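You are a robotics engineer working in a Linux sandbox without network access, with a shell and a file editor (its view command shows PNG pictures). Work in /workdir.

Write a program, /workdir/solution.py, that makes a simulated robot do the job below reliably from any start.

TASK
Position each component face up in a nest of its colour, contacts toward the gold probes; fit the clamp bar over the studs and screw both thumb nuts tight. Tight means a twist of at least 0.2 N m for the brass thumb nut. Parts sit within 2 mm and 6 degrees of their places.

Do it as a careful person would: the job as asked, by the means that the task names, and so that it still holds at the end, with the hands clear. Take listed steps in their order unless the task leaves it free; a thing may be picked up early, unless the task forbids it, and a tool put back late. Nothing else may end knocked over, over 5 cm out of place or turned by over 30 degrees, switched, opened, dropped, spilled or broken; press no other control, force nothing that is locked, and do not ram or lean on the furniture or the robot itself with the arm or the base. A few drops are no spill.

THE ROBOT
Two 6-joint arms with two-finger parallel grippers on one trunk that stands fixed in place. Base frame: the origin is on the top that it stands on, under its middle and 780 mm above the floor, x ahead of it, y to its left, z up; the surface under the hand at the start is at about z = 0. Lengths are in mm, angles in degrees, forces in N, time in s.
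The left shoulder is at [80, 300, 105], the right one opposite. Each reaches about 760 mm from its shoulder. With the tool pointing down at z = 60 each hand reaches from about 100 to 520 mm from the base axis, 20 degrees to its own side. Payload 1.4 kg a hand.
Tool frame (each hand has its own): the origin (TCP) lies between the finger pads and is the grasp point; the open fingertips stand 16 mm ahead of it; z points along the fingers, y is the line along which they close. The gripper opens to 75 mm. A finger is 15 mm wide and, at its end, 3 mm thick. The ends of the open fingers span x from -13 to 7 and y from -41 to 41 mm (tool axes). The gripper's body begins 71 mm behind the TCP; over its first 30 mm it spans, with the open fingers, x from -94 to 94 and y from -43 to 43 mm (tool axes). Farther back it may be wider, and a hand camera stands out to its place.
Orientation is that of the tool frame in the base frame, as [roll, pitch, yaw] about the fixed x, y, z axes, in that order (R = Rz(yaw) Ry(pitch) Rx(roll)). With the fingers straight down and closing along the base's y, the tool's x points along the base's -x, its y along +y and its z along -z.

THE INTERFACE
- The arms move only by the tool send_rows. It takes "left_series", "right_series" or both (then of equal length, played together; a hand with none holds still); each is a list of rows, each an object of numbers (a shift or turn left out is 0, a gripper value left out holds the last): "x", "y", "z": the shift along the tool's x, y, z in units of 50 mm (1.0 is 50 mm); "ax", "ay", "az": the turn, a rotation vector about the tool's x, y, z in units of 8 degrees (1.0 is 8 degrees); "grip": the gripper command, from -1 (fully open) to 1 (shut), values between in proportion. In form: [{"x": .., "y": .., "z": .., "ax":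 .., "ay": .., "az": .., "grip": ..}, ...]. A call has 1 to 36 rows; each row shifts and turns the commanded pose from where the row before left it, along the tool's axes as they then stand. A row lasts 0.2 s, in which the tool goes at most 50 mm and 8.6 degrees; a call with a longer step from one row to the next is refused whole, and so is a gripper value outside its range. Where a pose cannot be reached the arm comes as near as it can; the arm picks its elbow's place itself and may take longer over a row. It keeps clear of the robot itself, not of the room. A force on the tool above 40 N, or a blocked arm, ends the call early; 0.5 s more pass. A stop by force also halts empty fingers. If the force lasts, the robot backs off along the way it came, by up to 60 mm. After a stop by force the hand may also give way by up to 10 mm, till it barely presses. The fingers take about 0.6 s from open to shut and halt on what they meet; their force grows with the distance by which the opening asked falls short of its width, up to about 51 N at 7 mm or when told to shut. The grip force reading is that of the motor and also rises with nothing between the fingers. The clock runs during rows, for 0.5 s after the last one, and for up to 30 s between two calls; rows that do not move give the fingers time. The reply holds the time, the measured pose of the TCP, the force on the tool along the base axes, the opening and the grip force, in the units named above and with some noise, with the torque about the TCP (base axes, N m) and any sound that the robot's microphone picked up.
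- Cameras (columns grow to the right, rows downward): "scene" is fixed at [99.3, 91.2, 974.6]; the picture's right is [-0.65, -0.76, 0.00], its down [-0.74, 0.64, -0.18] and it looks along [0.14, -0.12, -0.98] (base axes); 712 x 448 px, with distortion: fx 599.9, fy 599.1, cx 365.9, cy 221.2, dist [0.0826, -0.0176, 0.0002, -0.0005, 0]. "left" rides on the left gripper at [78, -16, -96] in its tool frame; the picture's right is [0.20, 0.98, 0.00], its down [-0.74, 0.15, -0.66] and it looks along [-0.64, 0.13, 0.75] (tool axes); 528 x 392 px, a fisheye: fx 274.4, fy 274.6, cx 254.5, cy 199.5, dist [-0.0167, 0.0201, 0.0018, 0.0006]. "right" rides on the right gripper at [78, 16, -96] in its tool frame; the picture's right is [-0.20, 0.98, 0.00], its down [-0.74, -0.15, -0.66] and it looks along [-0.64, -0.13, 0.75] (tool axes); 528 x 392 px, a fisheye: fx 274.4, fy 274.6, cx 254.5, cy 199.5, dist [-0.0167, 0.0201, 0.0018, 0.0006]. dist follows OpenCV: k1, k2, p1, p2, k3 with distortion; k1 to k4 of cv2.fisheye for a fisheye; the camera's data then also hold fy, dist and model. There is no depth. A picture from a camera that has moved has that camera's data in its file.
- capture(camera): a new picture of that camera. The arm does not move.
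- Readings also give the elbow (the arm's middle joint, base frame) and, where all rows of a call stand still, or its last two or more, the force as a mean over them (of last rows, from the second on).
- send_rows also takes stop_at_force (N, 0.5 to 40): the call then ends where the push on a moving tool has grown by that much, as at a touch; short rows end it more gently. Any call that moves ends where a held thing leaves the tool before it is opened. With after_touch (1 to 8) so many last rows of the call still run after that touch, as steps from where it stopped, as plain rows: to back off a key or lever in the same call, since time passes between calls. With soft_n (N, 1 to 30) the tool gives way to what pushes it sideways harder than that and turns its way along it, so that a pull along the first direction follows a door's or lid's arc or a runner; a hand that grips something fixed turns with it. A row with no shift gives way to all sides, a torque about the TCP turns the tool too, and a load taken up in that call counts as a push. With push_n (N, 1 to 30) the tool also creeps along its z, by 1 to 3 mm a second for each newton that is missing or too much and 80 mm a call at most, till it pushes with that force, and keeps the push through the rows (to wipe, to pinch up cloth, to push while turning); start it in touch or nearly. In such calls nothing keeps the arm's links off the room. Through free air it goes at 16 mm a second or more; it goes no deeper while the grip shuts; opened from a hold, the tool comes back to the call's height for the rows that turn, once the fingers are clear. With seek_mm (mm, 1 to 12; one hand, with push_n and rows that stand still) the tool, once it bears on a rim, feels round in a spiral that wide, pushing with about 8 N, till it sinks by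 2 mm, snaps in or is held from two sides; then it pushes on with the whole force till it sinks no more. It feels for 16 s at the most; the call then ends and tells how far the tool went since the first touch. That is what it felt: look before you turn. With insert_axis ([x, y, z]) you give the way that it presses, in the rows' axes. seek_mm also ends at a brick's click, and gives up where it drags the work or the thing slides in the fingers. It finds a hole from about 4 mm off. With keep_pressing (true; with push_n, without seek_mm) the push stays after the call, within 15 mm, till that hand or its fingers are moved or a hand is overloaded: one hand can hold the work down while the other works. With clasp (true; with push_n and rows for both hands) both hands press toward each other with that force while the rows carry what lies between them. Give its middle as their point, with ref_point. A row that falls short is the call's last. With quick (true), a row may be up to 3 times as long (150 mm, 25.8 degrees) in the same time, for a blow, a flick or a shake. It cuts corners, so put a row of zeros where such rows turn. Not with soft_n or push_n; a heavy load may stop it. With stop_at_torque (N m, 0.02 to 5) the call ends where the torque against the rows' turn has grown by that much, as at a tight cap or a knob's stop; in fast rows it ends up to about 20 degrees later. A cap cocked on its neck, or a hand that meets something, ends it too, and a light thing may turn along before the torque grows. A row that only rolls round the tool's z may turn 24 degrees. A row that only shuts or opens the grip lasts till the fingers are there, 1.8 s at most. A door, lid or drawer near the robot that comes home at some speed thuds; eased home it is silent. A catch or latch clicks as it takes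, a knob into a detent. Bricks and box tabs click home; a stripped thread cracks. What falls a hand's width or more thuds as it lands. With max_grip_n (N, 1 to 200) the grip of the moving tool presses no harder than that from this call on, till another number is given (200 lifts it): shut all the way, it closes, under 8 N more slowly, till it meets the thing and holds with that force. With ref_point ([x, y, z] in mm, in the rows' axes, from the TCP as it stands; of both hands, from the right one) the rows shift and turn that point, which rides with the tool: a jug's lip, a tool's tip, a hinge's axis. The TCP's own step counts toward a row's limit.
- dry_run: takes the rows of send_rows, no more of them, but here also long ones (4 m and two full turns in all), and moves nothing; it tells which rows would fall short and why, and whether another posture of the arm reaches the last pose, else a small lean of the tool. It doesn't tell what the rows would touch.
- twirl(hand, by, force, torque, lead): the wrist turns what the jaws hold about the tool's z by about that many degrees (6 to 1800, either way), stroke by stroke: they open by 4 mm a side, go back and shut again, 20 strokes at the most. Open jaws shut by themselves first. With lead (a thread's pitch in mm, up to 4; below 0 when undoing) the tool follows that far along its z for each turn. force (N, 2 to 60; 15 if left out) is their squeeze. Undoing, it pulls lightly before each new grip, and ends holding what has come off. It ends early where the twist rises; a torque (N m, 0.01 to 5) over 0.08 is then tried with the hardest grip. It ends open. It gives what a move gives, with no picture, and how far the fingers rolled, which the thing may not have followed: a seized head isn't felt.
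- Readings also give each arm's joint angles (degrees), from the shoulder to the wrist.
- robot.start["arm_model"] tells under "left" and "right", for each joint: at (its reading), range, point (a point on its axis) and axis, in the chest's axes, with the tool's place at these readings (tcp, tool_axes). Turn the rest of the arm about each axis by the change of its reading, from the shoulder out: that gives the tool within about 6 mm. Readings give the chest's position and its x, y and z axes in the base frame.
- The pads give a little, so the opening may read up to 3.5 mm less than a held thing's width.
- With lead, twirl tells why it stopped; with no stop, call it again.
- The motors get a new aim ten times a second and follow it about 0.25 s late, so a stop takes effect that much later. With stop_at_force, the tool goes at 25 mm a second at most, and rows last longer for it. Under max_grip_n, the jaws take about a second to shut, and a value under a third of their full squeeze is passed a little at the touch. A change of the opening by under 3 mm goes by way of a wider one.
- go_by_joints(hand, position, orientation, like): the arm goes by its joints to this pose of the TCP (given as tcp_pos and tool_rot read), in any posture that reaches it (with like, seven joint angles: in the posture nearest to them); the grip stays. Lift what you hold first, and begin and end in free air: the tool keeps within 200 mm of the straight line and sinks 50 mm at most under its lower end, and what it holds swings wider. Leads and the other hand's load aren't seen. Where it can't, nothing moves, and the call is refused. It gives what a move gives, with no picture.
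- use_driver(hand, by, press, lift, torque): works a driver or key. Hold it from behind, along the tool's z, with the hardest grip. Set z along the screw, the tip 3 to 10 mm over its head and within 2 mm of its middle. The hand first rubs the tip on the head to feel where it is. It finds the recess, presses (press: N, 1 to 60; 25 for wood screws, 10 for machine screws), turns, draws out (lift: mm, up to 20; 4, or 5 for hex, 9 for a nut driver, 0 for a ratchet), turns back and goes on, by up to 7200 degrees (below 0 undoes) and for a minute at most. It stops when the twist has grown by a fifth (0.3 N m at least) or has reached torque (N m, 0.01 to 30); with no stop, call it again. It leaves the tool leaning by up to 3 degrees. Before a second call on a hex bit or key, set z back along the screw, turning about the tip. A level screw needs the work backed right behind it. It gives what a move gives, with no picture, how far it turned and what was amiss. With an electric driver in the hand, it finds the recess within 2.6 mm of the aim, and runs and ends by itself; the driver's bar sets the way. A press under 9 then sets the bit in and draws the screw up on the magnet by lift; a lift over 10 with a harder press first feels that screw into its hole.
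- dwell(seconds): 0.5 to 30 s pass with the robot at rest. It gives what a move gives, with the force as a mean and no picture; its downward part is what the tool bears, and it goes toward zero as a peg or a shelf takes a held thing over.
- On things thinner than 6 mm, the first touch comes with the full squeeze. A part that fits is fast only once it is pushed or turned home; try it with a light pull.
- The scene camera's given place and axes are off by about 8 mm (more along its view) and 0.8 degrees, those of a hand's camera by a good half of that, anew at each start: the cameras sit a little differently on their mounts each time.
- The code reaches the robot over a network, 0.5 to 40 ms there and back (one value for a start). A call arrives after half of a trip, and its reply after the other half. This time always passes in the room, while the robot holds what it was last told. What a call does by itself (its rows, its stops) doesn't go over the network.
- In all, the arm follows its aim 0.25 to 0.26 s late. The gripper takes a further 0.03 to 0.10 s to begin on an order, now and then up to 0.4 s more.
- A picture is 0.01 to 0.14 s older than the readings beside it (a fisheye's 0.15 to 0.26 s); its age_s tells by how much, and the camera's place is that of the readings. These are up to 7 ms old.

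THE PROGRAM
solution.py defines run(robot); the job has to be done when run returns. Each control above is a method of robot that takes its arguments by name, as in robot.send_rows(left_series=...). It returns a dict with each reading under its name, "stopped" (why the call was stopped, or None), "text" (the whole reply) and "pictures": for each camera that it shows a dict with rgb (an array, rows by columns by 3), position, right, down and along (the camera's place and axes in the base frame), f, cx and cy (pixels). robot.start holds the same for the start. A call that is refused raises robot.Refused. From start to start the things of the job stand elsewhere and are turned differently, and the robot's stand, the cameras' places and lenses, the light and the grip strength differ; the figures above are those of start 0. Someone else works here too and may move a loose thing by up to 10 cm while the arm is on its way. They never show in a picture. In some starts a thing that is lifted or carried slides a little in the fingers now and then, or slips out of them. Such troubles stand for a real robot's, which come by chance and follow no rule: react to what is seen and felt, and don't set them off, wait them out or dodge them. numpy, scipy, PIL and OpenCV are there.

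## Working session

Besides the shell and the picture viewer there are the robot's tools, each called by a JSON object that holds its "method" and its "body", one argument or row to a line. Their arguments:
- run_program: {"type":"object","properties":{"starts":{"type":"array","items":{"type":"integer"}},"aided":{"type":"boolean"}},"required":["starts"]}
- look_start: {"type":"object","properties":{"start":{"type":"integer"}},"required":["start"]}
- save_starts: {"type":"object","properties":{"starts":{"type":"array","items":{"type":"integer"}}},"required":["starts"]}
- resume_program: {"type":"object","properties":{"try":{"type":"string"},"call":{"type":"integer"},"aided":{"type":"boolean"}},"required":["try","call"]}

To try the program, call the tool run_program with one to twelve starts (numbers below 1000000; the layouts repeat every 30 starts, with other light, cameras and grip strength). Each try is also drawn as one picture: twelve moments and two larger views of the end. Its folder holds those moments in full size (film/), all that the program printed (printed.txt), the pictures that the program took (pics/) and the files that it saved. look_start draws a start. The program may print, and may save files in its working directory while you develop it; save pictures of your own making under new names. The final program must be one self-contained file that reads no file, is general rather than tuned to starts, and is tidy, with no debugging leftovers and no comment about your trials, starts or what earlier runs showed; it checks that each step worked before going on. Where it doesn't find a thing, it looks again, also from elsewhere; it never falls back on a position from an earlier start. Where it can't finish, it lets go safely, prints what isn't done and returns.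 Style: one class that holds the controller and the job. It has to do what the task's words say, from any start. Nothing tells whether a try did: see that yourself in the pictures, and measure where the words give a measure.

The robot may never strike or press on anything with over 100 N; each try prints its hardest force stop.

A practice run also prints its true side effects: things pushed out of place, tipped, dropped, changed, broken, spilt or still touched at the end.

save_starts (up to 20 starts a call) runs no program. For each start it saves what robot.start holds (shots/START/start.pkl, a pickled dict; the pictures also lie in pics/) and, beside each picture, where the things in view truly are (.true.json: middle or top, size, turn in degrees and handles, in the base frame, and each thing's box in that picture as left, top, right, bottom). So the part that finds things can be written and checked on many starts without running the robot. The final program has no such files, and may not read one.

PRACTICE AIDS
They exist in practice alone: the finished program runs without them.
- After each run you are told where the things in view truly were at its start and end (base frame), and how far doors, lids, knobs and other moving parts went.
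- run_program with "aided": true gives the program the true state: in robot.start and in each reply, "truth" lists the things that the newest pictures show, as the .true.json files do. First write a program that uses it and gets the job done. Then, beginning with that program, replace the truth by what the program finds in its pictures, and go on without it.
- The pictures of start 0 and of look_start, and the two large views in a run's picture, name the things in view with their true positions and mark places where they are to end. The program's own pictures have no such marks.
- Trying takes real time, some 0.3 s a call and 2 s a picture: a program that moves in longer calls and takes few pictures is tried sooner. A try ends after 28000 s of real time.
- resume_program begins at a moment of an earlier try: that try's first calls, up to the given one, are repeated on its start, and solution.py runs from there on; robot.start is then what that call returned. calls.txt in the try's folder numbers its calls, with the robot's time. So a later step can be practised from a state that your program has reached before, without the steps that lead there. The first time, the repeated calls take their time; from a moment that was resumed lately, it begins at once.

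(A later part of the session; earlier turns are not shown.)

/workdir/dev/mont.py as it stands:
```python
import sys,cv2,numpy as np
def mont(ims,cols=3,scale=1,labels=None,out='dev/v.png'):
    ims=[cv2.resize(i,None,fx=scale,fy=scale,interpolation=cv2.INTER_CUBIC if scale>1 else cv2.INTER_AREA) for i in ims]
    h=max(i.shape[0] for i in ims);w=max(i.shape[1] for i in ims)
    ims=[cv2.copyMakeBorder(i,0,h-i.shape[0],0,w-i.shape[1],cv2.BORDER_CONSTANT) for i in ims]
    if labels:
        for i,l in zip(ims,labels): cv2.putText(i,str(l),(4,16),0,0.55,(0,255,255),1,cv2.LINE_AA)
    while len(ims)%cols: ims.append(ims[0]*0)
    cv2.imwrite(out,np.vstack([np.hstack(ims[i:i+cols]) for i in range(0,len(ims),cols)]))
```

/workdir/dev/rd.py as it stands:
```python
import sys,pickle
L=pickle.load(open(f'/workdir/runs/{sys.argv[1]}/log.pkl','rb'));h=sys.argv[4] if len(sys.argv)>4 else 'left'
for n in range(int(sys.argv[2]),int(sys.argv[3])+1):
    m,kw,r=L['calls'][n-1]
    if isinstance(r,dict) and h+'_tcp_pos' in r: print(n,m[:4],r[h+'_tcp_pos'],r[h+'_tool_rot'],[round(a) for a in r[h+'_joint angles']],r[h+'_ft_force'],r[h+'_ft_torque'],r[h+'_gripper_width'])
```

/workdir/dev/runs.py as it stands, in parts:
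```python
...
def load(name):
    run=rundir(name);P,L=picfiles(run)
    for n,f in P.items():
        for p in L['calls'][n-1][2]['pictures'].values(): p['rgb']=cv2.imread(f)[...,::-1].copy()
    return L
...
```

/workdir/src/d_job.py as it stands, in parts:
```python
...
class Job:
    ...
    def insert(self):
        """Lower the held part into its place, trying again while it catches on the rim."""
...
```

View /workdir/runs/034_start32/film.png

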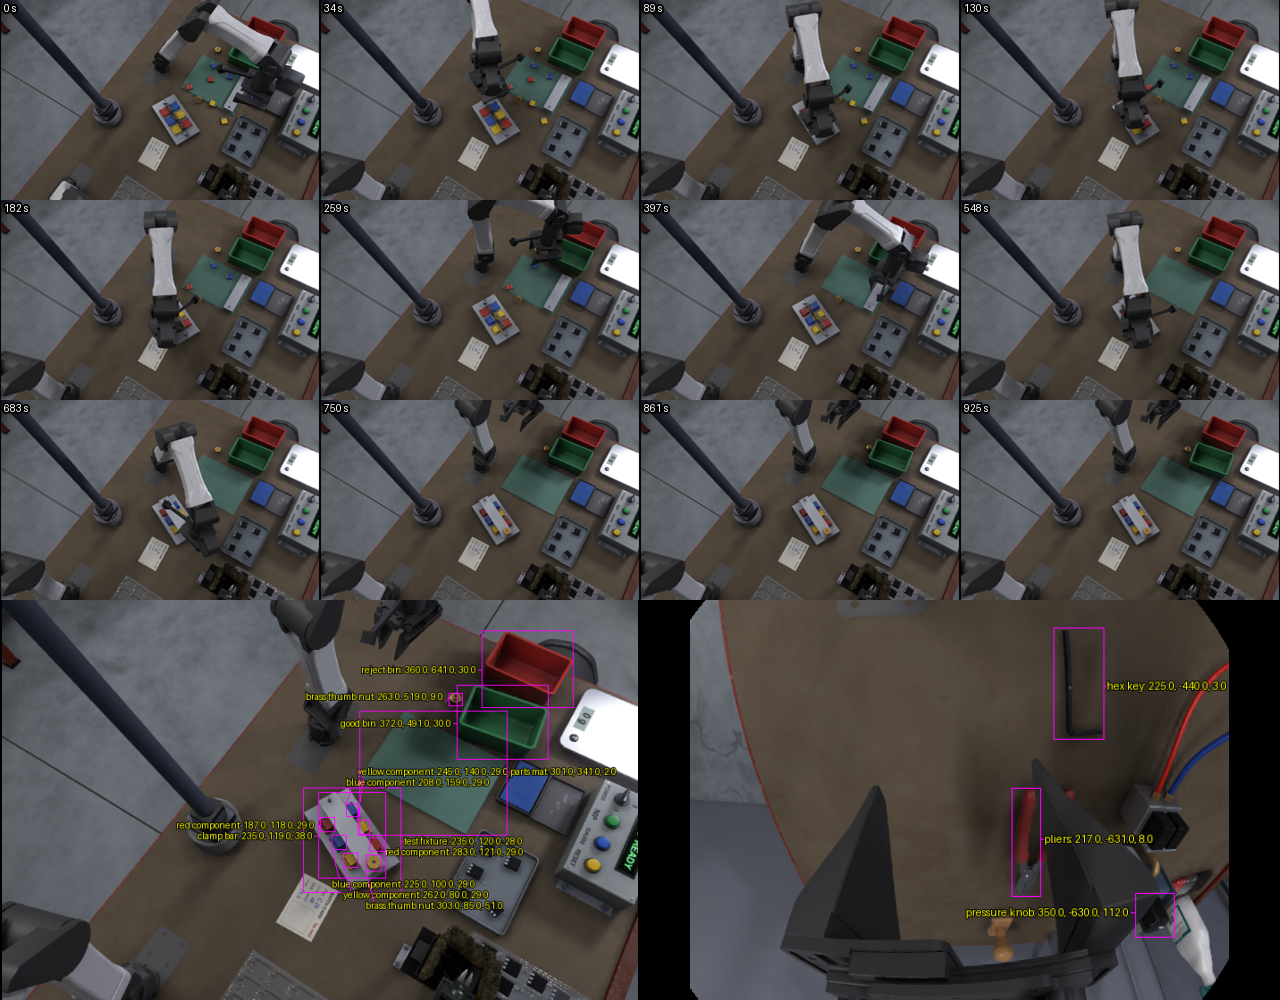

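```bash
cd /workdir && W=230 dev/lg 034_start32 623 830 "cand\|settle"
```

```text
[623 693]    fixture [ 0.04 -0.44  0.49 -0.08 -0.08  0.  ] 1.0 62
[623 693]   gap 0.19 0.97 [-5.25  0.26 19.86]
[623 693] CHECKPOINT s623
[623 693] FIT thumb nut
[623 693]   scene guesses [([642.0, 332.0], 0.55), ([222.0, 512.0], 0.78)]
[627 699]   lookout [222.18 512.49   1.57] left
[636 699]   plan [('l', 120, 0, 0, 0, 31, 0.12, (4, 0.03), 18, 26), ('l', 120, 15, 0, 0, 25, 0.01, (9, 0.04), None, 14), ('l', 120, 23, 0, 0, 21, 0.0, (13, 0.03), None, 12), ('l', 90, 0, 0, 0, 30, 0.22, (0, 0.0), 18, 11)]
[637 699]   chosen ('l', 120, 0, 0, 0, 31, 0.12, (4, 0.03), 18, 26)
[638 699]    SYNC [-1.51  0.11 -2.73 -0.16  0.07  0.6 ]
[642 705]   pick 1 [222.66 503.66  -5.45   1.9   -2.08 121.74] 0.95
[645 708]   pick 1 [224.06 501.27  -0.63   0.49   0.59 118.93] 0.96
[648 710]   pick 1 [225.12 500.14   0.15   1.     0.5  120.17] 0.97
[651 713]   width 24.8 52.2
[652 715] STOP stopped in row 6 (left hand): the held thing left the tool; the commanded pose is now the measured one []
[656 724] TROUBLE tightening a thumb nut it is not in the fingers
[659 728] scene [234.56 130.88   0.     0.     0.   152.2 ]
[659 728] bins [(array([276., 484.]), array([433., 584.])), (array([271., 612.]), array([439., 722.]))]
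[659 728] FIT thumb nut
[663 735]    fixture [-0.39 -0.41  0.05  0.   -0.13 -0.06] 0.99 129
[663 735]   gap -24.81 -0.76 [ 52.8  -20.92  72.43]
[666 737]   lookout [167.25 164.03  74.06] left
[669 740]   lookout [274.19 109.3    0.  ] left
[672 744]   lookout [194.32 150.77   0.  ] left
[672 744]   scene guesses [([642.0, 323.0], 0.56), ([254.0, 531.0], 0.48)]
[675 750] scene [234.95 130.68   0.     0.     0.   152.47]
[675 750] bins [(array([273., 479.]), array([434., 585.])), (array([271., 612.]), array([439., 722.]))]
[675 750]   scene guesses [([642.0, 323.0], 0.55), ([254.0, 531.0], 0.5)]
[676 752]    SYNC [-2.97 -0.78  0.69  0.13 -0.1   0.23]
[680 755]   lookout [253.5  530.83   1.69] left
[689 755]   plan [('l', 270, 15, 0, 0, 15, 1.11, (-17, 0.01), None, -169), ('l', 150, -30, 0, 0, 43, 1.15, (-19, 0.0), None, -171), ('l', 120, -23, 0, 0, 28, 1.13, (-16, 0.05), None, -172), ('l', 150, -23, 0, 0, 35, 1.3, (-22, 0.0
[689 755]   plan [('l', 270, 23, 18, 13, 14, 0.71, (-12, 0.01), None, -134), ('l', 270, 12, 0, 13, 15, 0.85, (-13, 0.01), None, -135), ('l', 90, -23, 18, 13, 23, 0.78, (-8, 0.05), None, -145), ('l', 300, 12, -18, 13, 16, 0.9, (-16
[690 755]   chosen ('l', 270, 23, 18, 13, 14, 0.71, (-12, 0.01), None, -134)
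[691 755]    SYNC [-3.48  0.    1.21  0.15 -0.24  0.23]
[695 774]   pick 1 [252.36 525.22  -4.5    7.11  21.79 150.32] 0.89
[698 776]   pick 7 [252.08 525.3   -4.16   7.44  22.09 148.12] 0.81
[701 779]   pick 7 [252.2  523.48  -5.27   6.5   23.66 146.59] 0.78
[702 782] STOP stopped in row 2 (left hand): the force on the tool passed its limit at 40 N (the readings are from after the stop); the commanded pose is now the measured one []
[702 782] TROUBLE tightening a thumb nut the hand did not get to it
[703 783]    SYNC [ 1.35  1.45 -3.05  0.47  0.06  0.12]
[707 791] scene [234.59 130.99   0.     0.     0.   152.28]
[707 791] bins [(array([274., 479.]), array([435., 584.])), (array([271., 612.]), array([439., 722.]))]
[707 791] FIT thumb nut
[711 795]   lookout [253.   524.21  -2.8 ] left
[720 795]   plan [('l', 240, -30, 0, 0, 40, 1.18, (-19, 0.01), None, -176), ('l', 30, 23, 0, 0, 5, 1.12, (-16, 0.0), None, -178), ('l', 0, 15, 0, 0, 12, 1.17, (-17, 0.01), None, -180), ('l', 240, -23, 0, 0, 32, 1.35, (-23, 0.01), 
[720 795]   plan [('l', 0, 12, 0, 13, 12, 0.9, (-14, 0.01), None, -144), ('l', 30, 12, -18, 13, 15, 0.95, (-16, 0.01), None, -169), ('l', 0, 12, 18, 13, 14, 0.95, (-17, 0.01), None, -169), ('l', 210, -23, 0, 13, 23, 1.06, (-14, 0.
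[721 795]   chosen ('l', 0, 12, 0, 13, 12, 0.9, (-14, 0.01), None, -144)
[725 812]   pick 7 [248.65 524.88 -12.5    6.95  21.49 139.43] 0.83
[728 815]   pick 7 [240.1  523.2  -18.14  14.27  23.44 145.53] 0.21
[728 815] TROUBLE tightening a thumb nut it is no longer where it was seen
[732 823] scene [234.59 131.     0.     0.     0.   152.28]
[732 823] bins [(array([276., 483.]), array([434., 586.])), (array([271., 612.]), array([439., 722.]))]
[732 823] FIT thumb nut
[736 827]   lookout [251.73 525.36  -2.91] left
[745 827]   plan [('l', 300, 23, 0, 0, 9, 1.02, (-14, 0.0), None, -159), ('l', 150, -30, 0, 0, 41, 1.09, (-17, 0.01), None, -162), ('l', 270, 15, 0, 0, 12, 1.11, (-16, 0.0), None, -169), ('l', 150, -23, 0, 0, 33, 1.29, (-21, 0.01)
[745 827]   plan [('l', 120, -23, 0, 13, 24, 0.95, (-11, 0.05), None, -152), ('l', 270, 23, 18, 13, 21, 0.66, (-10, 0.02), None, -157), ('l', 270, 23, 18, 0, 21, 0.91, (-14, 0.01), None, -159), ('l', 300, 23, 0, 0, 9, 1.02, (-14, 
[746 827]   chosen ('l', 120, -23, 0, 13, 24, 0.95, (-11, 0.05), None, -152)
[747 827]    SYNC [-3.8   0.74 -1.01  0.05 -0.24  0.14]
[751 844]   pick 1 [254.59 527.52  -7.62 -11.82  10.13  -4.45] 0.92
[754 846]   pick 1 [251.36 528.82  -3.01  -9.9    8.12  -5.23] 0.87
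[757 848]   pick 1 [251.47 529.03  -1.91  -8.85   6.07  -1.04] 0.86
[762 854]   width 12.9 51.8
[763 855] STOP stopped in row 2 (left hand): the force on the tool passed its limit at 40 N (the readings are from after the stop); the commanded pose is now the measured one []
[763 855] TROUBLE tightening a thumb nut it is not in the fingers
[764 857]    SYNC [-1.82  0.97 -2.58 -0.27 -0.28  0.15]
[768 861] scene [234.51 130.9    0.     0.     0.   152.16]
[768 861] bins [(array([273., 467.]), array([439., 582.])), (array([273., 614.]), array([438., 718.]))]
[768 861] FIT thumb nut
[772 866]   lookout [254.93 540.     2.21] left
[781 866]   plan [('l', 120, -23, 0, 0, 26, 1.28, (-19, 0.0), None, -198), ('l', 240, 0, 0, 0, 6, 1.58, (-22, 0.0), 18, -217), ('l', 150, -30, 0, 0, 40, 1.51, (-25, 0.01), None, -227), ('l', 120, -15, 0, 0, 18, 1.54, (-23, 0.0), N
[781 866]   plan [('l', 270, 12, 0, 13, 12, 1.0, (-17, 0.0), None, -162), ('l', 60, -12, 33, -13, 11, 0.82, (-11, 0.0), None, -169), ('l', 120, -12, -18, -13, 13, 0.93, (-12, 0.0), None, -169), ('l', 90, -12, 0, -13, 10, 1.12, (-1
[782 866]   chosen ('l', 270, 12, 0, 13, 12, 1.0, (-17, 0.0), None, -162)
[786 882]   pick 7 [251.82 533.53 -17.25  10.34  26.47 158.34] 0.34
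[786 882] TROUBLE tightening a thumb nut it is no longer where it was seen
[789 889] scene [234.56 130.89   0.     0.     0.   152.2 ]
[789 889] bins [(array([273., 467.]), array([440., 582.])), (array([272., 613.]), array([438., 720.]))]
[789 889] FIT thumb nut
[793 893]   lookout [261.12 537.17  -2.5 ] left
[802 893]   plan [('l', 120, -23, 0, 0, 24, 1.3, (-19, 0.0), None, -201), ('l', 150, -30, 0, 0, 39, 1.49, (-25, 0.0), None, -225), ('l', 120, -15, 0, 0, 17, 1.52, (-22, 0.0), None, -231), ('l', 150, -23, 0, 0, 31, 1.6, (-28, 0.0),
[802 893]   plan [('l', 120, -12, -18, -13, 12, 0.92, (-12, 0.0), None, -167), ('l', 90, -12, 18, -13, 13, 1.03, (-15, 0.0), None, -182), ('l', 60, -12, 33, -13, 10, 0.92, (-13, 0.0), None, -184), ('l', 270, 12, 0, 13, 11, 1.01, (
[803 893]   chosen ('l', 120, -12, -18, -13, 12, 0.92, (-12, 0.0), None, -167)
[807 908]   pick 1 [263.75 536.73 -10.5  -16.12   9.64   3.74] 0.89
[810 910]   pick 2 [260.25 537.48  -4.09 -13.85   8.07   1.32] 0.85
[813 912]   pick 1 [259.45 537.57  -1.63 -12.27   7.    -0.57] 0.86
[818 918]   width 20.4 52.1
[819 919] TROUBLE tightening a thumb nut it is not in the fingers
[823 925] scene [234.51 130.9    0.     0.     0.   152.16]
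[823 925] bins [(array([280., 452.]), array([450., 575.])), (array([272., 607.]), array([439., 720.]))]
[823 925] CHECKPOINT s823
[823 925] real 1471 cpu 117
```

```bash
cd /workdir && cat dev/crop.py; ls runs/034_start32/pics | tail -40
```

```text
import sys,cv2,glob
sys.path.insert(0,'/workdir/dev')
from mont import mont
from runs import *
import os
if os.path.exists("/workdir/dev/v.png"): os.remove("/workdir/dev/v.png")
P,L=picfiles(rundir(sys.argv[1]));x0,y0,x1,y1=map(int,sys.argv[2:6]);sc=float(sys.argv[6]);cols=int(sys.argv[7])
ns=[]
for a in sys.argv[8:]:
    if '-' in a: lo,hi=map(int,a.split('-'));ns+=[n for n in P if lo<=n<=hi]
    else: ns.append(min(P,key=lambda n:abs(n-int(a))))
mont([cv2.imread(P[n])[y0:y1,x0:x1] for n in ns],cols,sc,ns,'/workdir/dev/v.png')
748_left.json
748_left.png
751_left.json
751_left.png
758_scene.json
758_scene.png
762_left.json
762_left.png
776_left.json
776_left.png
779_left.json
779_left.png
783_scene.json
783_scene.png
787_left.json
787_left.png
802_left.json
802_left.png
805_left.json
805_left.png
808_left.json
808_left.png
819_scene.json
819_scene.png
823_left.json
823_left.png
837_left.json
837_left.png
840_scene.json
840_scene.png
844_left.json
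844_left.png
858_left.json
858_left.png
861_left.json
861_left.png
864_left.json
864_left.png
874_scene.json
874_scene.png
```

```bash
cd /workdir && python3 dev/crop.py 034_start32 0 0 528 392 0.8 3 627 648 680 695 701 711 728 736 757 772 793 813; python3 - <<'E'
import sys,pickle
sys.path.insert(0,'dev')
L=pickle.load(open('runs/034_start32/log.pkl','rb'))
last=None
for i,(n,kw,r) in enumerate(L['calls']):
    if i>620 and isinstance(r,dict) and r.get('truth'):
        t=r['truth']
        items=t if isinstance(t,list) else [x for v in t.values() for x in v]
        s=[(x['name'],x.get('middle'),x.get('size'),x.get('turn')) for x in items if ('nut' in x['name'] and x['middle'][1]>300) or 'good bin' in x['name']]
        if s!=last: print(i+1,s)
        last=s
E
```

```text
Traceback (most recent call last):
  File "<stdin>", line 9, in <module>
KeyError: 'middle'
```

View /workdir/dev/v.png

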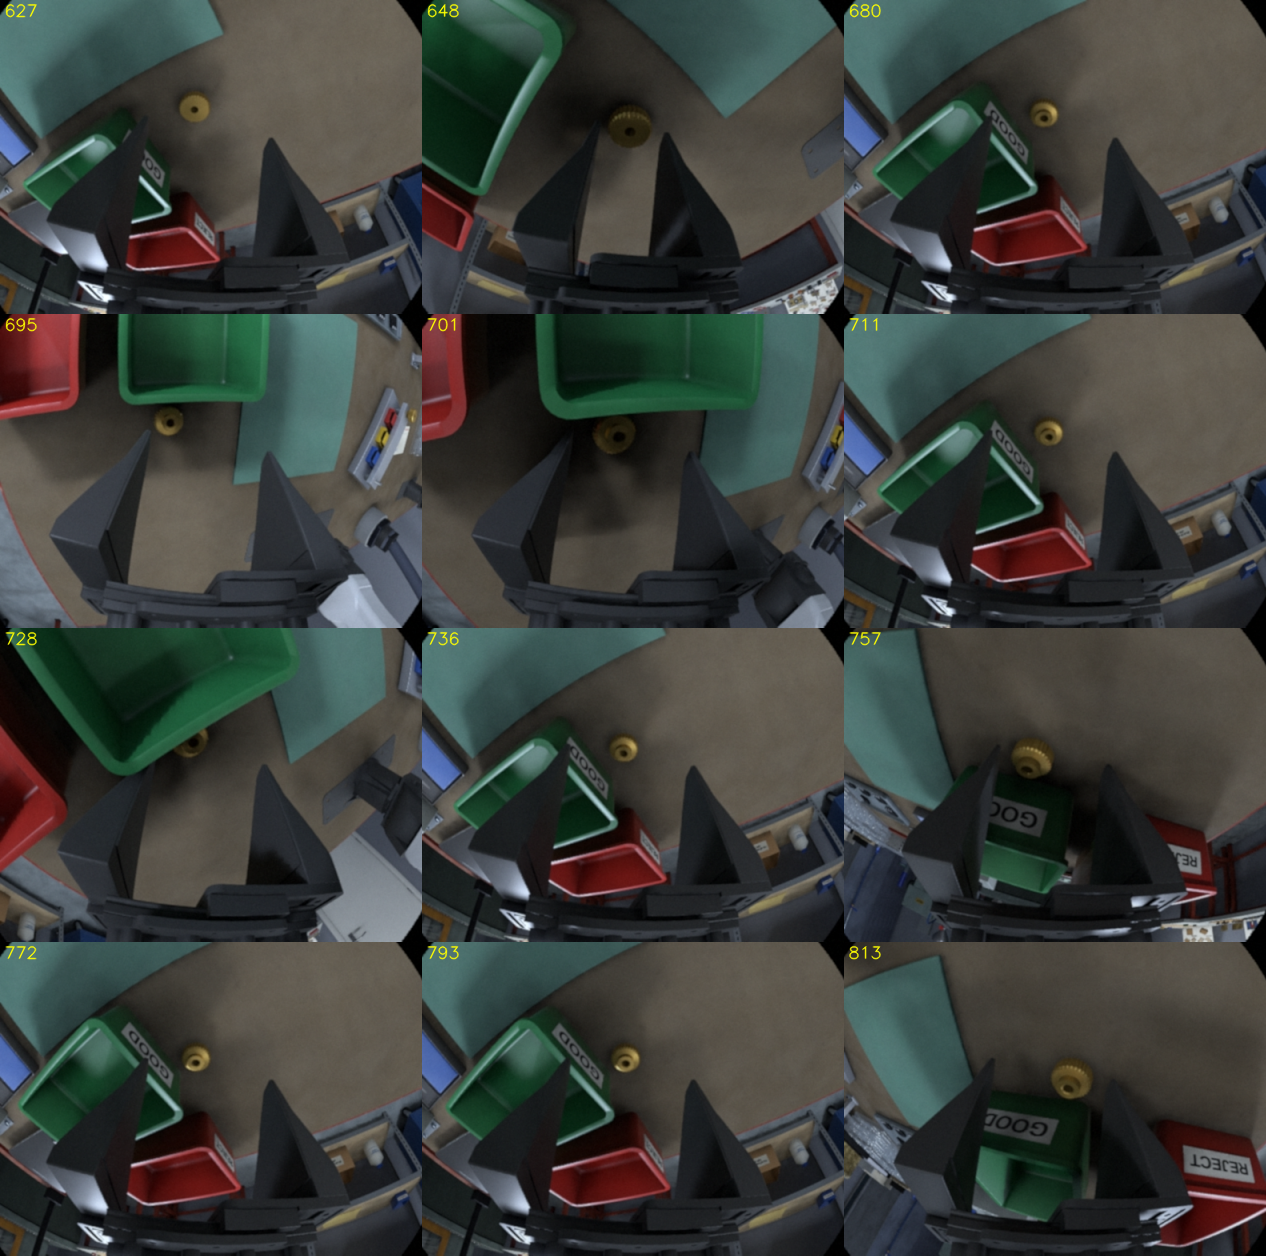

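```bash
cd /workdir && W=200 dev/lg 034_start34 422 603 "cand\|settle\|bins\|  pick\|SYNC\|scene"
```

```text
[422 523]    fixture [ 0.7   0.58  0.99  0.03 -0.1  -0.03] 0.96 188
[422 523]   check yellow component [-0.28 -0.08  0.04  0.18 -0.42  0.68] 0.91 T29/0
[422 523] CHECKPOINT s422
[422 523] FIT red component
[431 539]   lookout [325.7   35.96   2.45] right
[432 539]   plan [('r', 0, 0, 0, 0, 15, 0.07, (18, 0.1), 19, 35), ('r', 90, 0, 0, 0, 11, 0.06, (38, 0.28), None, 10), ('r', 180, 0, 0, 0, 12, 0.09, (24, 0.2), None, 6), ('r', 0, -15, 0, 0, 26, 0.06, (
[433 539]   chosen ('r', 0, 0, 0, 0, 15, 0.07, (18, 0.1), 19, 35)
[445 550]   width 23.0 22.3
[449 556]    in hand [ 0.25  0.27  0.84 -0.36 -0.3  -0.07] 0.913 0.913 23.0
[449 556]    fixture [-1.2  -0.06  0.01  0.02 -0.07 -0.03] 0.96 172
[449 556]   AIM 0
[453 560]    in hand [-0.16  0.1   0.3  -0.13 -0.46  0.17] 0.926 0.926 23.0
[453 560]    fixture [-0.56 -0.61 -0.72 -0.1  -0.03 -0.08] 0.94 151
[453 560]     felt [-5.43  2.84  5.22] [-4.6, 1.7, 6.3] T35/1
[457 563]    in hand [ 0.1  -0.04 -0.07 -0.05 -0.45  0.19] 0.93 0.93 23.0
[457 563]    fixture [-0.34 -0.83 -0.49 -0.21  0.02 -0.05] 0.93 149
[457 563]     felt [-5.03  2.95  4.97] [-3.6, 0.6, 3.4] T34/1
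[461 567]    in hand [ 0.16 -0.02 -0.26 -0.   -0.15  0.24] 0.914 0.914 23.0
[461 567]    fixture [-0.4  -0.65 -0.78 -0.15 -0.01  0.04] 0.93 147
[461 567]     felt [-4.59  3.24  6.8 ] [-3.4, -0.2, 3.7] T36/1
[461 567] TROUBLE seating a red component something is in the way of the hand
[467 575]   spot [ 160. -120.    0.    0.    0.   90.]
[471 582]   blocked 0.0
[475 587] FIT red component
[479 591]   lookout [ 159.41 -120.06    1.41] right
[480 591]   plan [('r', 0, -15, 0, 0, 33, 0.01, (105, 0.04), 20, 39), ('r', 0, 0, 0, 0, 31, 0.0, (105, 0.01), None, 20), ('r', 90, 0, 0, 0, 17, 0.02, (72, 0.12), None, 17), ('r', 0, 15, 0, 0, 20, 0.0,
[481 591]   chosen ('r', 0, -15, 0, 0, 33, 0.01, (105, 0.04), 20, 39)
[492 601] STOP None ["right hand out of reach, approached as far as the arm can: row 1 (row 1: the arm would meet the robot's body; short by 7.0 mm and 1.0 degrees)"]
[492 601] TROUBLE seating a red component the hand did not get to it
[497 609] FIT red component
[501 615]   lookout [ 159.26 -125.85    5.69] right
[502 615]   plan [('r', 0, 0, 0, 0, 31, 0.02, (105, 0.01), None, 17), ('r', 0, 15, 0, 0, 20, 0.0, (104, 0.0), None, 14), ('r', 90, 0, 0, 0, 17, 0.04, (72, 0.12), None, 13), ('r', 0, 23, 0, 0, 14, 0.0,
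[503 615]   chosen ('r', 0, 0, 0, 0, 31, 0.02, (105, 0.01), None, 17)
[515 626]   width 23.0 22.8
[517 628]   spot [235. -60.   0.   0.   0. 150.]
[520 632]   blocked 0.0
[529 643]   lookout [234.84 -60.08   1.66] right
[530 643]   plan [('r', 0, -15, 0, 0, 27, 0.0, (43, 0.0), 20, 40), ('r', 0, 0, 0, 0, 30, 0.0, (50, 0.01), None, 20), ('r', 180, 0, 0, 0, 29, 0.01, (36, 0.09), None, 18), ('r', 270, 0, 0, 0, 27, 0.02, 
[531 643]   chosen ('r', 0, -15, 0, 0, 27, 0.0, (43, 0.0), 20, 40)
[544 657]   width 23.0 20.8
[549 666]    in hand [ 1.04 -0.02 -1.13 -0.06 -0.55 -0.54] 0.915 0.915 23.0
[549 666]    fixture [-1.04 -0.87 -0.29 -0.06 -0.06 -0.15] 0.95 175
[549 666]   AIM 0
[553 670]    in hand [ 1.41 -0.38 -2.11  0.01  3.98 -1.22] 0.406 0.731 23.0
[553 670] TROUBLE seating a red component it has shifted in the fingers
[558 678]   spot [ 160. -105.    0.    0.    0.   90.]
[562 686]   blocked 0.0
[566 691] FIT red component
[570 696]   lookout [ 159.53 -104.71    2.12] right
[571 696]   plan [('r', 0, 0, 0, 0, 30, 0.0, (104, 0.0), 19, 45), ('r', 90, 0, 0, 0, 18, 0.01, (72, 0.06), None, 19), ('r', 270, 0, 0, 0, 30, 0.03, (64, 0.17), None, 16), ('r', 0, 15, 0, 0, 19, 0.0, (
[572 696]   chosen ('r', 0, 0, 0, 0, 30, 0.0, (104, 0.0), 19, 45)
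[584 706]   width 23.4 21.8
[588 712]    in hand [ 1.6   0.14  0.01 -0.23 -0.9   0.08] 0.918 0.918 23.4
[588 712]    fixture [-1.04  0.08 -0.34 -0.01 -0.08  0.  ] 0.97 176
[588 712]   AIM 0
[592 716]    in hand [ 0.54 -0.07 -0.44 -0.15 -1.03  0.23] 0.926 0.926 23.4
[592 716]    fixture [-0.39 -0.61 -0.87 -0.11 -0.06  0.01] 0.94 150
[592 716]     felt [-4.85  2.72  4.39] [-2.9, 1.3, 6.1] T34/1
[596 720]    in hand [ 0.45 -0.07 -0.41 -0.21 -1.03  0.39] 0.927 0.927 23.4
[596 720]    fixture [-0.53 -0.6  -0.66 -0.15  0.05 -0.04] 0.93 149
[596 720]     felt [-4.59  3.28  5.09] [-3.6, 0.4, 2.5] T35/1
[600 724]    in hand [ 0.32 -0.07 -0.34 -0.23 -0.64  0.41] 0.932 0.932 23.4
[600 724]    fixture [-0.43 -0.94 -0.66 -0.22 -0.   -0.04] 0.93 149
[600 724]     felt [-4.61  3.02  6.21] [-3.2, 0.1, 2.7] T36/1
[600 724] TROUBLE seating a red component something is in the way of the hand
```

View /workdir/runs/034_start34/film.png

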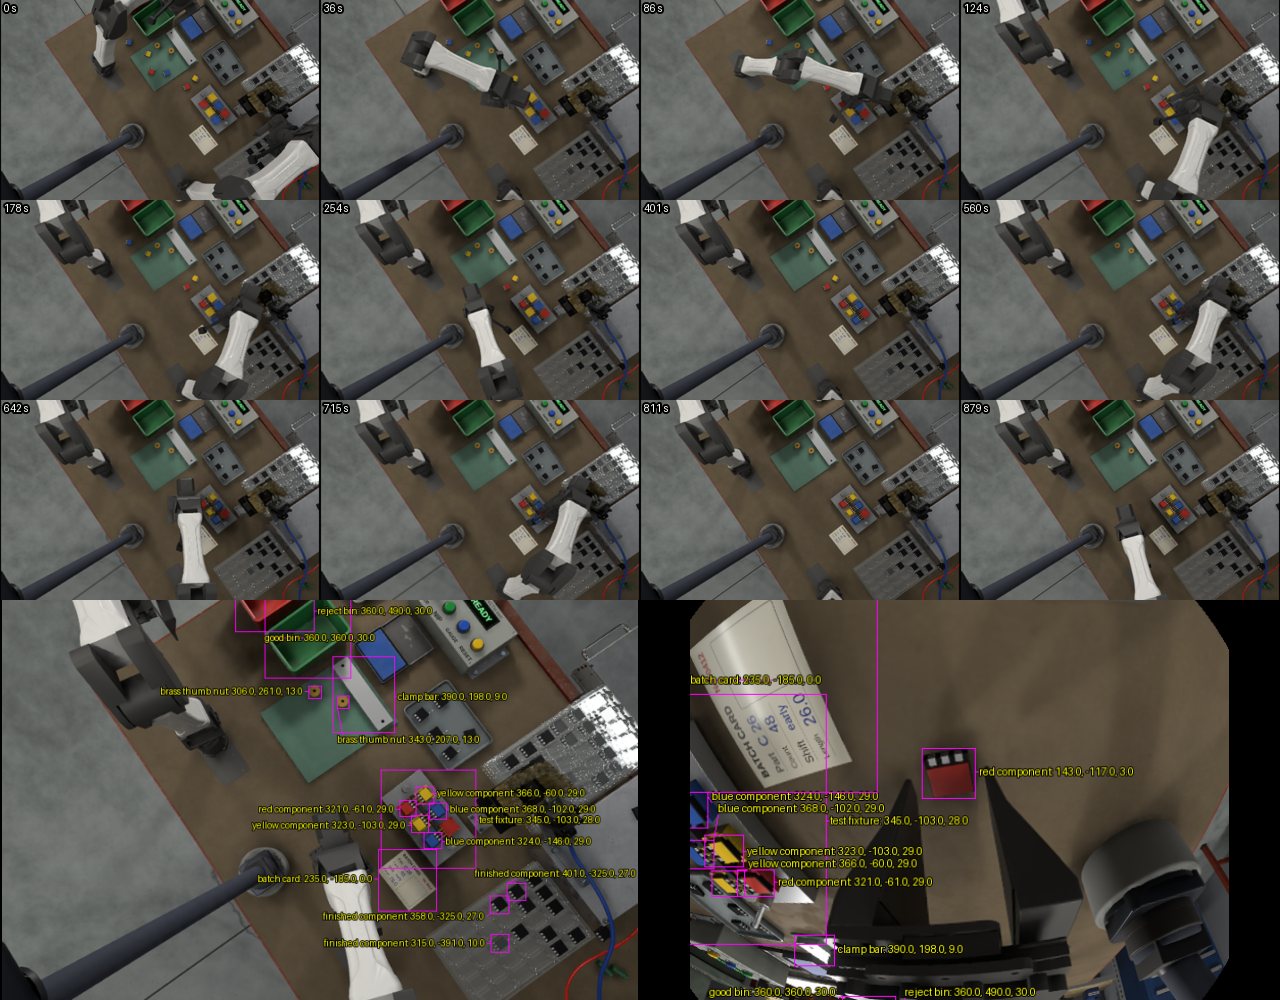

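```bash
cd /workdir && python3 dev/crop.py 034_start34 0 0 528 392 1.1 2 449 453 549 553; python3 dev/rd.py 034_start34 446 456 right;  python3 dev/rd.py 034_start34 546 555 right; python3 - <<'E'
import sys,pickle
sys.path.insert(0,'dev')
L=pickle.load(open('runs/034_start34/log.pkl','rb'))
seen={}
for i,(n,kw,r) in enumerate(L['calls']):
    if isinstance(r,dict) and r.get('truth'):
        for x in r['truth']:
            if 'component' not in x['name'] and x['name'] not in seen: seen[x['name']]=x
for k,x in seen.items(): print({a:b for a,b in x.items() if a not in('box',)})
E
```

```text
446 send [309.6, 35.9, 88.1] [-177.1, -0.7, 165.3] [48, 42, 0, 55, 86, 91, 63] [-0.6, -1.5, -0.6] [0.02, -0.07, -0.05] 23.0
447 send [370.0, -142.8, 90.1] [-178.1, -1.7, 178.1] [24, 28, 0, 78, 76, 91, 26] [0.6, 0.2, 0.8] [-0.11, -0.02, 0.05] 23.0
448 dwel [370.0, -142.8, 90.1] [-178.1, -1.7, 178.1] [24, 28, 0, 78, 76, 91, 26] [1.4, 1.2, 0.5] [-0.11, -0.05, 0.07] 23.0
450 send [370.1, -142.2, 58.4] [-178.3, -1.6, 178.1] [24, 29, 0, 84, 69, 91, 26] [0.2, 3.3, 3.2] [-0.18, -0.37, -0.03] 23.0
451 send [365.3, -144.3, 47.2] [-177.9, -3.0, 178.0] [24, 29, 0, 86, 68, 91, 26] [-6.0, 0.2, 6.0] [-0.28, -0.77, 0.05] 23.0
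452 dwel [365.3, -144.4, 47.3] [-177.9, -3.0, 178.0] [24, 29, 0, 86, 68, 91, 26] [-4.6, 1.7, 6.3] [-0.24, -0.8, 0.03] 23.0
454 send [365.7, -144.3, 52.2] [-177.9, -3.1, 177.9] [24, 29, 0, 85, 70, 90, 26] [-3.2, -1.1, -0.4] [0.0, -0.03, -0.04] 23.0
455 send [365.8, -144.0, 47.2] [-177.9, -2.7, 177.8] [24, 29, 0, 86, 68, 91, 26] [-2.8, 0.8, 6.2] [-0.11, -0.61, -0.11] 23.0
456 dwel [365.8, -144.0, 47.3] [-177.9, -2.7, 177.8] [24, 29, 0, 86, 68, 91, 26] [-3.6, 0.6, 3.4] [-0.12, -0.54, -0.06] 23.0
546 go_b [221.0, -71.9, 87.6] [176.2, 13.8, -34.2] [55, 6, 0, 106, 72, 76, -91] [-1.0, 0.3, 0.3] [-0.01, 0.02, -0.01] 23.0
547 send [367.0, -146.5, 90.1] [-179.5, 13.2, 178.2] [26, 14, 0, 96, 59, 97, 28] [-3.1, -0.1, -2.8] [0.0, -0.02, -0.01] 23.0
548 dwel [367.0, -146.5, 90.2] [-179.5, 13.2, 178.2] [26, 14, 0, 96, 59, 97, 28] [-0.5, -1.1, -0.1] [0.06, -0.03, 0.0] 23.0
550 send [373.7, -142.7, 53.5] [-179.8, 13.6, 178.1] [26, 16, 0, 101, 50, 97, 28] [1.2, 1.6, 1.0] [-0.05, 0.04, 0.0] 23.0
551 send [373.1, -143.9, 44.1] [-179.6, 13.6, 177.8] [26, 17, 0, 103, 48, 97, 28] [0.8, 0.1, 6.5] [0.06, 0.0, 0.01] 23.0
552 dwel [373.1, -143.8, 44.1] [-179.6, 13.6, 177.8] [26, 17, 0, 103, 48, 97, 28] [0.1, 1.2, 6.3] [0.03, -0.03, 0.0] 23.0
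554 send [373.3, -142.7, 87.2] [-179.6, 13.4, 177.8] [26, 15, 0, 95, 58, 97, 28] [-1.5, -0.3, -0.1] [0.01, -0.03, 0.01] 23.0
555 send [218.0, -220.1, 127.2] [-178.6, -1.9, -159.1] [26, -9, 0, 113, 78, 91, 6] [1.2, 0.4, 0.9] [-0.02, -0.01, 0.0] 23.0
{'name': 'test fixture', 'centre': [345.0, -103.0, 28.0], 'size': [184.0, 104.0, 57.0], 'yaw': 92.0, 'tilt': 0, 'foot_top_z': [0.0, 57.0]}
{'name': 'clamp bar', 'centre': [390.0, 198.0, 9.0], 'size': [176.0, 40.0, 10.0], 'yaw': -90.0, 'tilt': 0, 'foot_top_z': [4.0, 14.0]}
{'name': 'brass thumb nut', 'centre': [306.0, 261.0, 13.0], 'size': [26.0, 26.0, 17.0], 'yaw': -65.0, 'tilt': 0, 'foot_top_z': [4.0, 21.0]}
{'name': 'upper front blister tray', 'centre': [337.0, -391.0, 26.0], 'size': [180.0, 280.0, 17.0], 'yaw': -90.0, 'tilt': 0, 'foot_top_z': [17.0, 34.0]}
{'name': 'batch card', 'centre': [235.0, -185.0, 0.0], 'size': [105.0, 74.0, 0.0], 'yaw': -87.0, 'tilt': 0, 'foot_top_z': [0.0, 0.0]}
{'name': 'blister tray', 'centre': [337.0, -391.0, 9.0], 'size': [180.0, 280.0, 17.0], 'yaw': -90.0, 'tilt': 0, 'foot_top_z': [0.0, 17.0]}
{'name': 'reject bin', 'centre': [360.0, 490.0, 30.0], 'size': [100.0, 150.0, 60.0], 'yaw': -90.0, 'tilt': 0, 'foot_top_z': [0.0, 60.0]}
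{'name': 'good bin', 'centre': [360.0, 360.0, 30.0], 'size': [100.0, 150.0, 60.0], 'yaw': -88.0, 'tilt': 0, 'foot_top_z': [0.0, 60.0]}
{'name': 'parts mat', 'centre': [300.0, 198.0, 2.0], 'size': [190.0, 240.0, 4.0], 'yaw': -90.0, 'tilt': 0, 'foot_top_z': [0.0, 4.0]}
{'name': 'first near bristle tuft', 'centre': [464.0, -156.0, 115.0], 'moves': 'turns', 'axis': [0.01, -1.0, 0.0], 'pivot': [464.0, -156.0, 97.0], 'now': 0.0, 'shut_open': [0.0, 50.0]}
{'name': 'first near bristle tips', 'centre': [464.0, -156.0, 147.0], 'moves': 'slides', 'axis': [0.0, 0.0, -1.0], 'now': -0.0, 'shut_open': [0.0, 28.0]}
{'name': 'first left bristle tuft', 'centre': [483.0, -131.0, 116.0], 'moves': 'turns', 'axis': [0.99, -0.12, 0.0], 'pivot': [483.0, -130.0, 97.0], 'now': 0.0, 'shut_open': [0.0, 50.0]}
{'name': 'first left bristle tips', 'centre': [483.0, -131.0, 148.0], 'moves': 'slides', 'axis': [0.0, 0.0, -1.0], 'now': -0.0, 'shut_open': [0.0, 28.0]}
{'name': 'hex key', 'centre': [225.0, -590.0, 3.0], 'size': [95.0, 36.0, 5.0], 'yaw': -75.0, 'tilt': 0, 'foot_top_z': [0.0, 5.0], 'handles': [[208.0, -585.0, 3.0]]}
{'name': 'parts tray', 'centre': [500.0, 35.0, 6.0], 'size': [170.0, 120.0, 12.0], 'yaw': -90.0, 'tilt': 0, 'foot_top_z': [0.0, 12.0]}
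{'name': 'wire lead', 'centre': [492.0, 81.0, 4.0], 'size': [1.0, 7.0, 1.0], 'yaw': -83.0, 'tilt': 0, 'foot_top_z': [4.0, 5.0]}
{'name': 'ink pad', 'centre': [510.0, 245.0, 8.0], 'size': [110.0, 144.0, 16.0], 'yaw': -90.0, 'tilt': 0, 'foot_top_z': [0.0, 16.0]}
{'name': 'second near bristle tuft', 'centre': [464.0, -188.0, 115.0], 'moves': 'turns', 'axis': [0.01, -1.0, 0.0], 'pivot': [464.0, -188.0, 97.0], 'now': -0.0, 'shut_open': [0.0, 50.0]}
{'name': 'second near bristle tips', 'centre': [464.0, -188.0, 147.0], 'moves': 'slides', 'axis': [0.0, 0.0, -1.0], 'now': -0.0, 'shut_open': [0.0, 28.0]}
{'name': 'offcut pan', 'centre': [495.0, -165.0, 83.0], 'size': [73.0, 123.0, 10.0], 'yaw': -90.0, 'tilt': 0, 'foot_top_z': [78.0, 88.0]}
```

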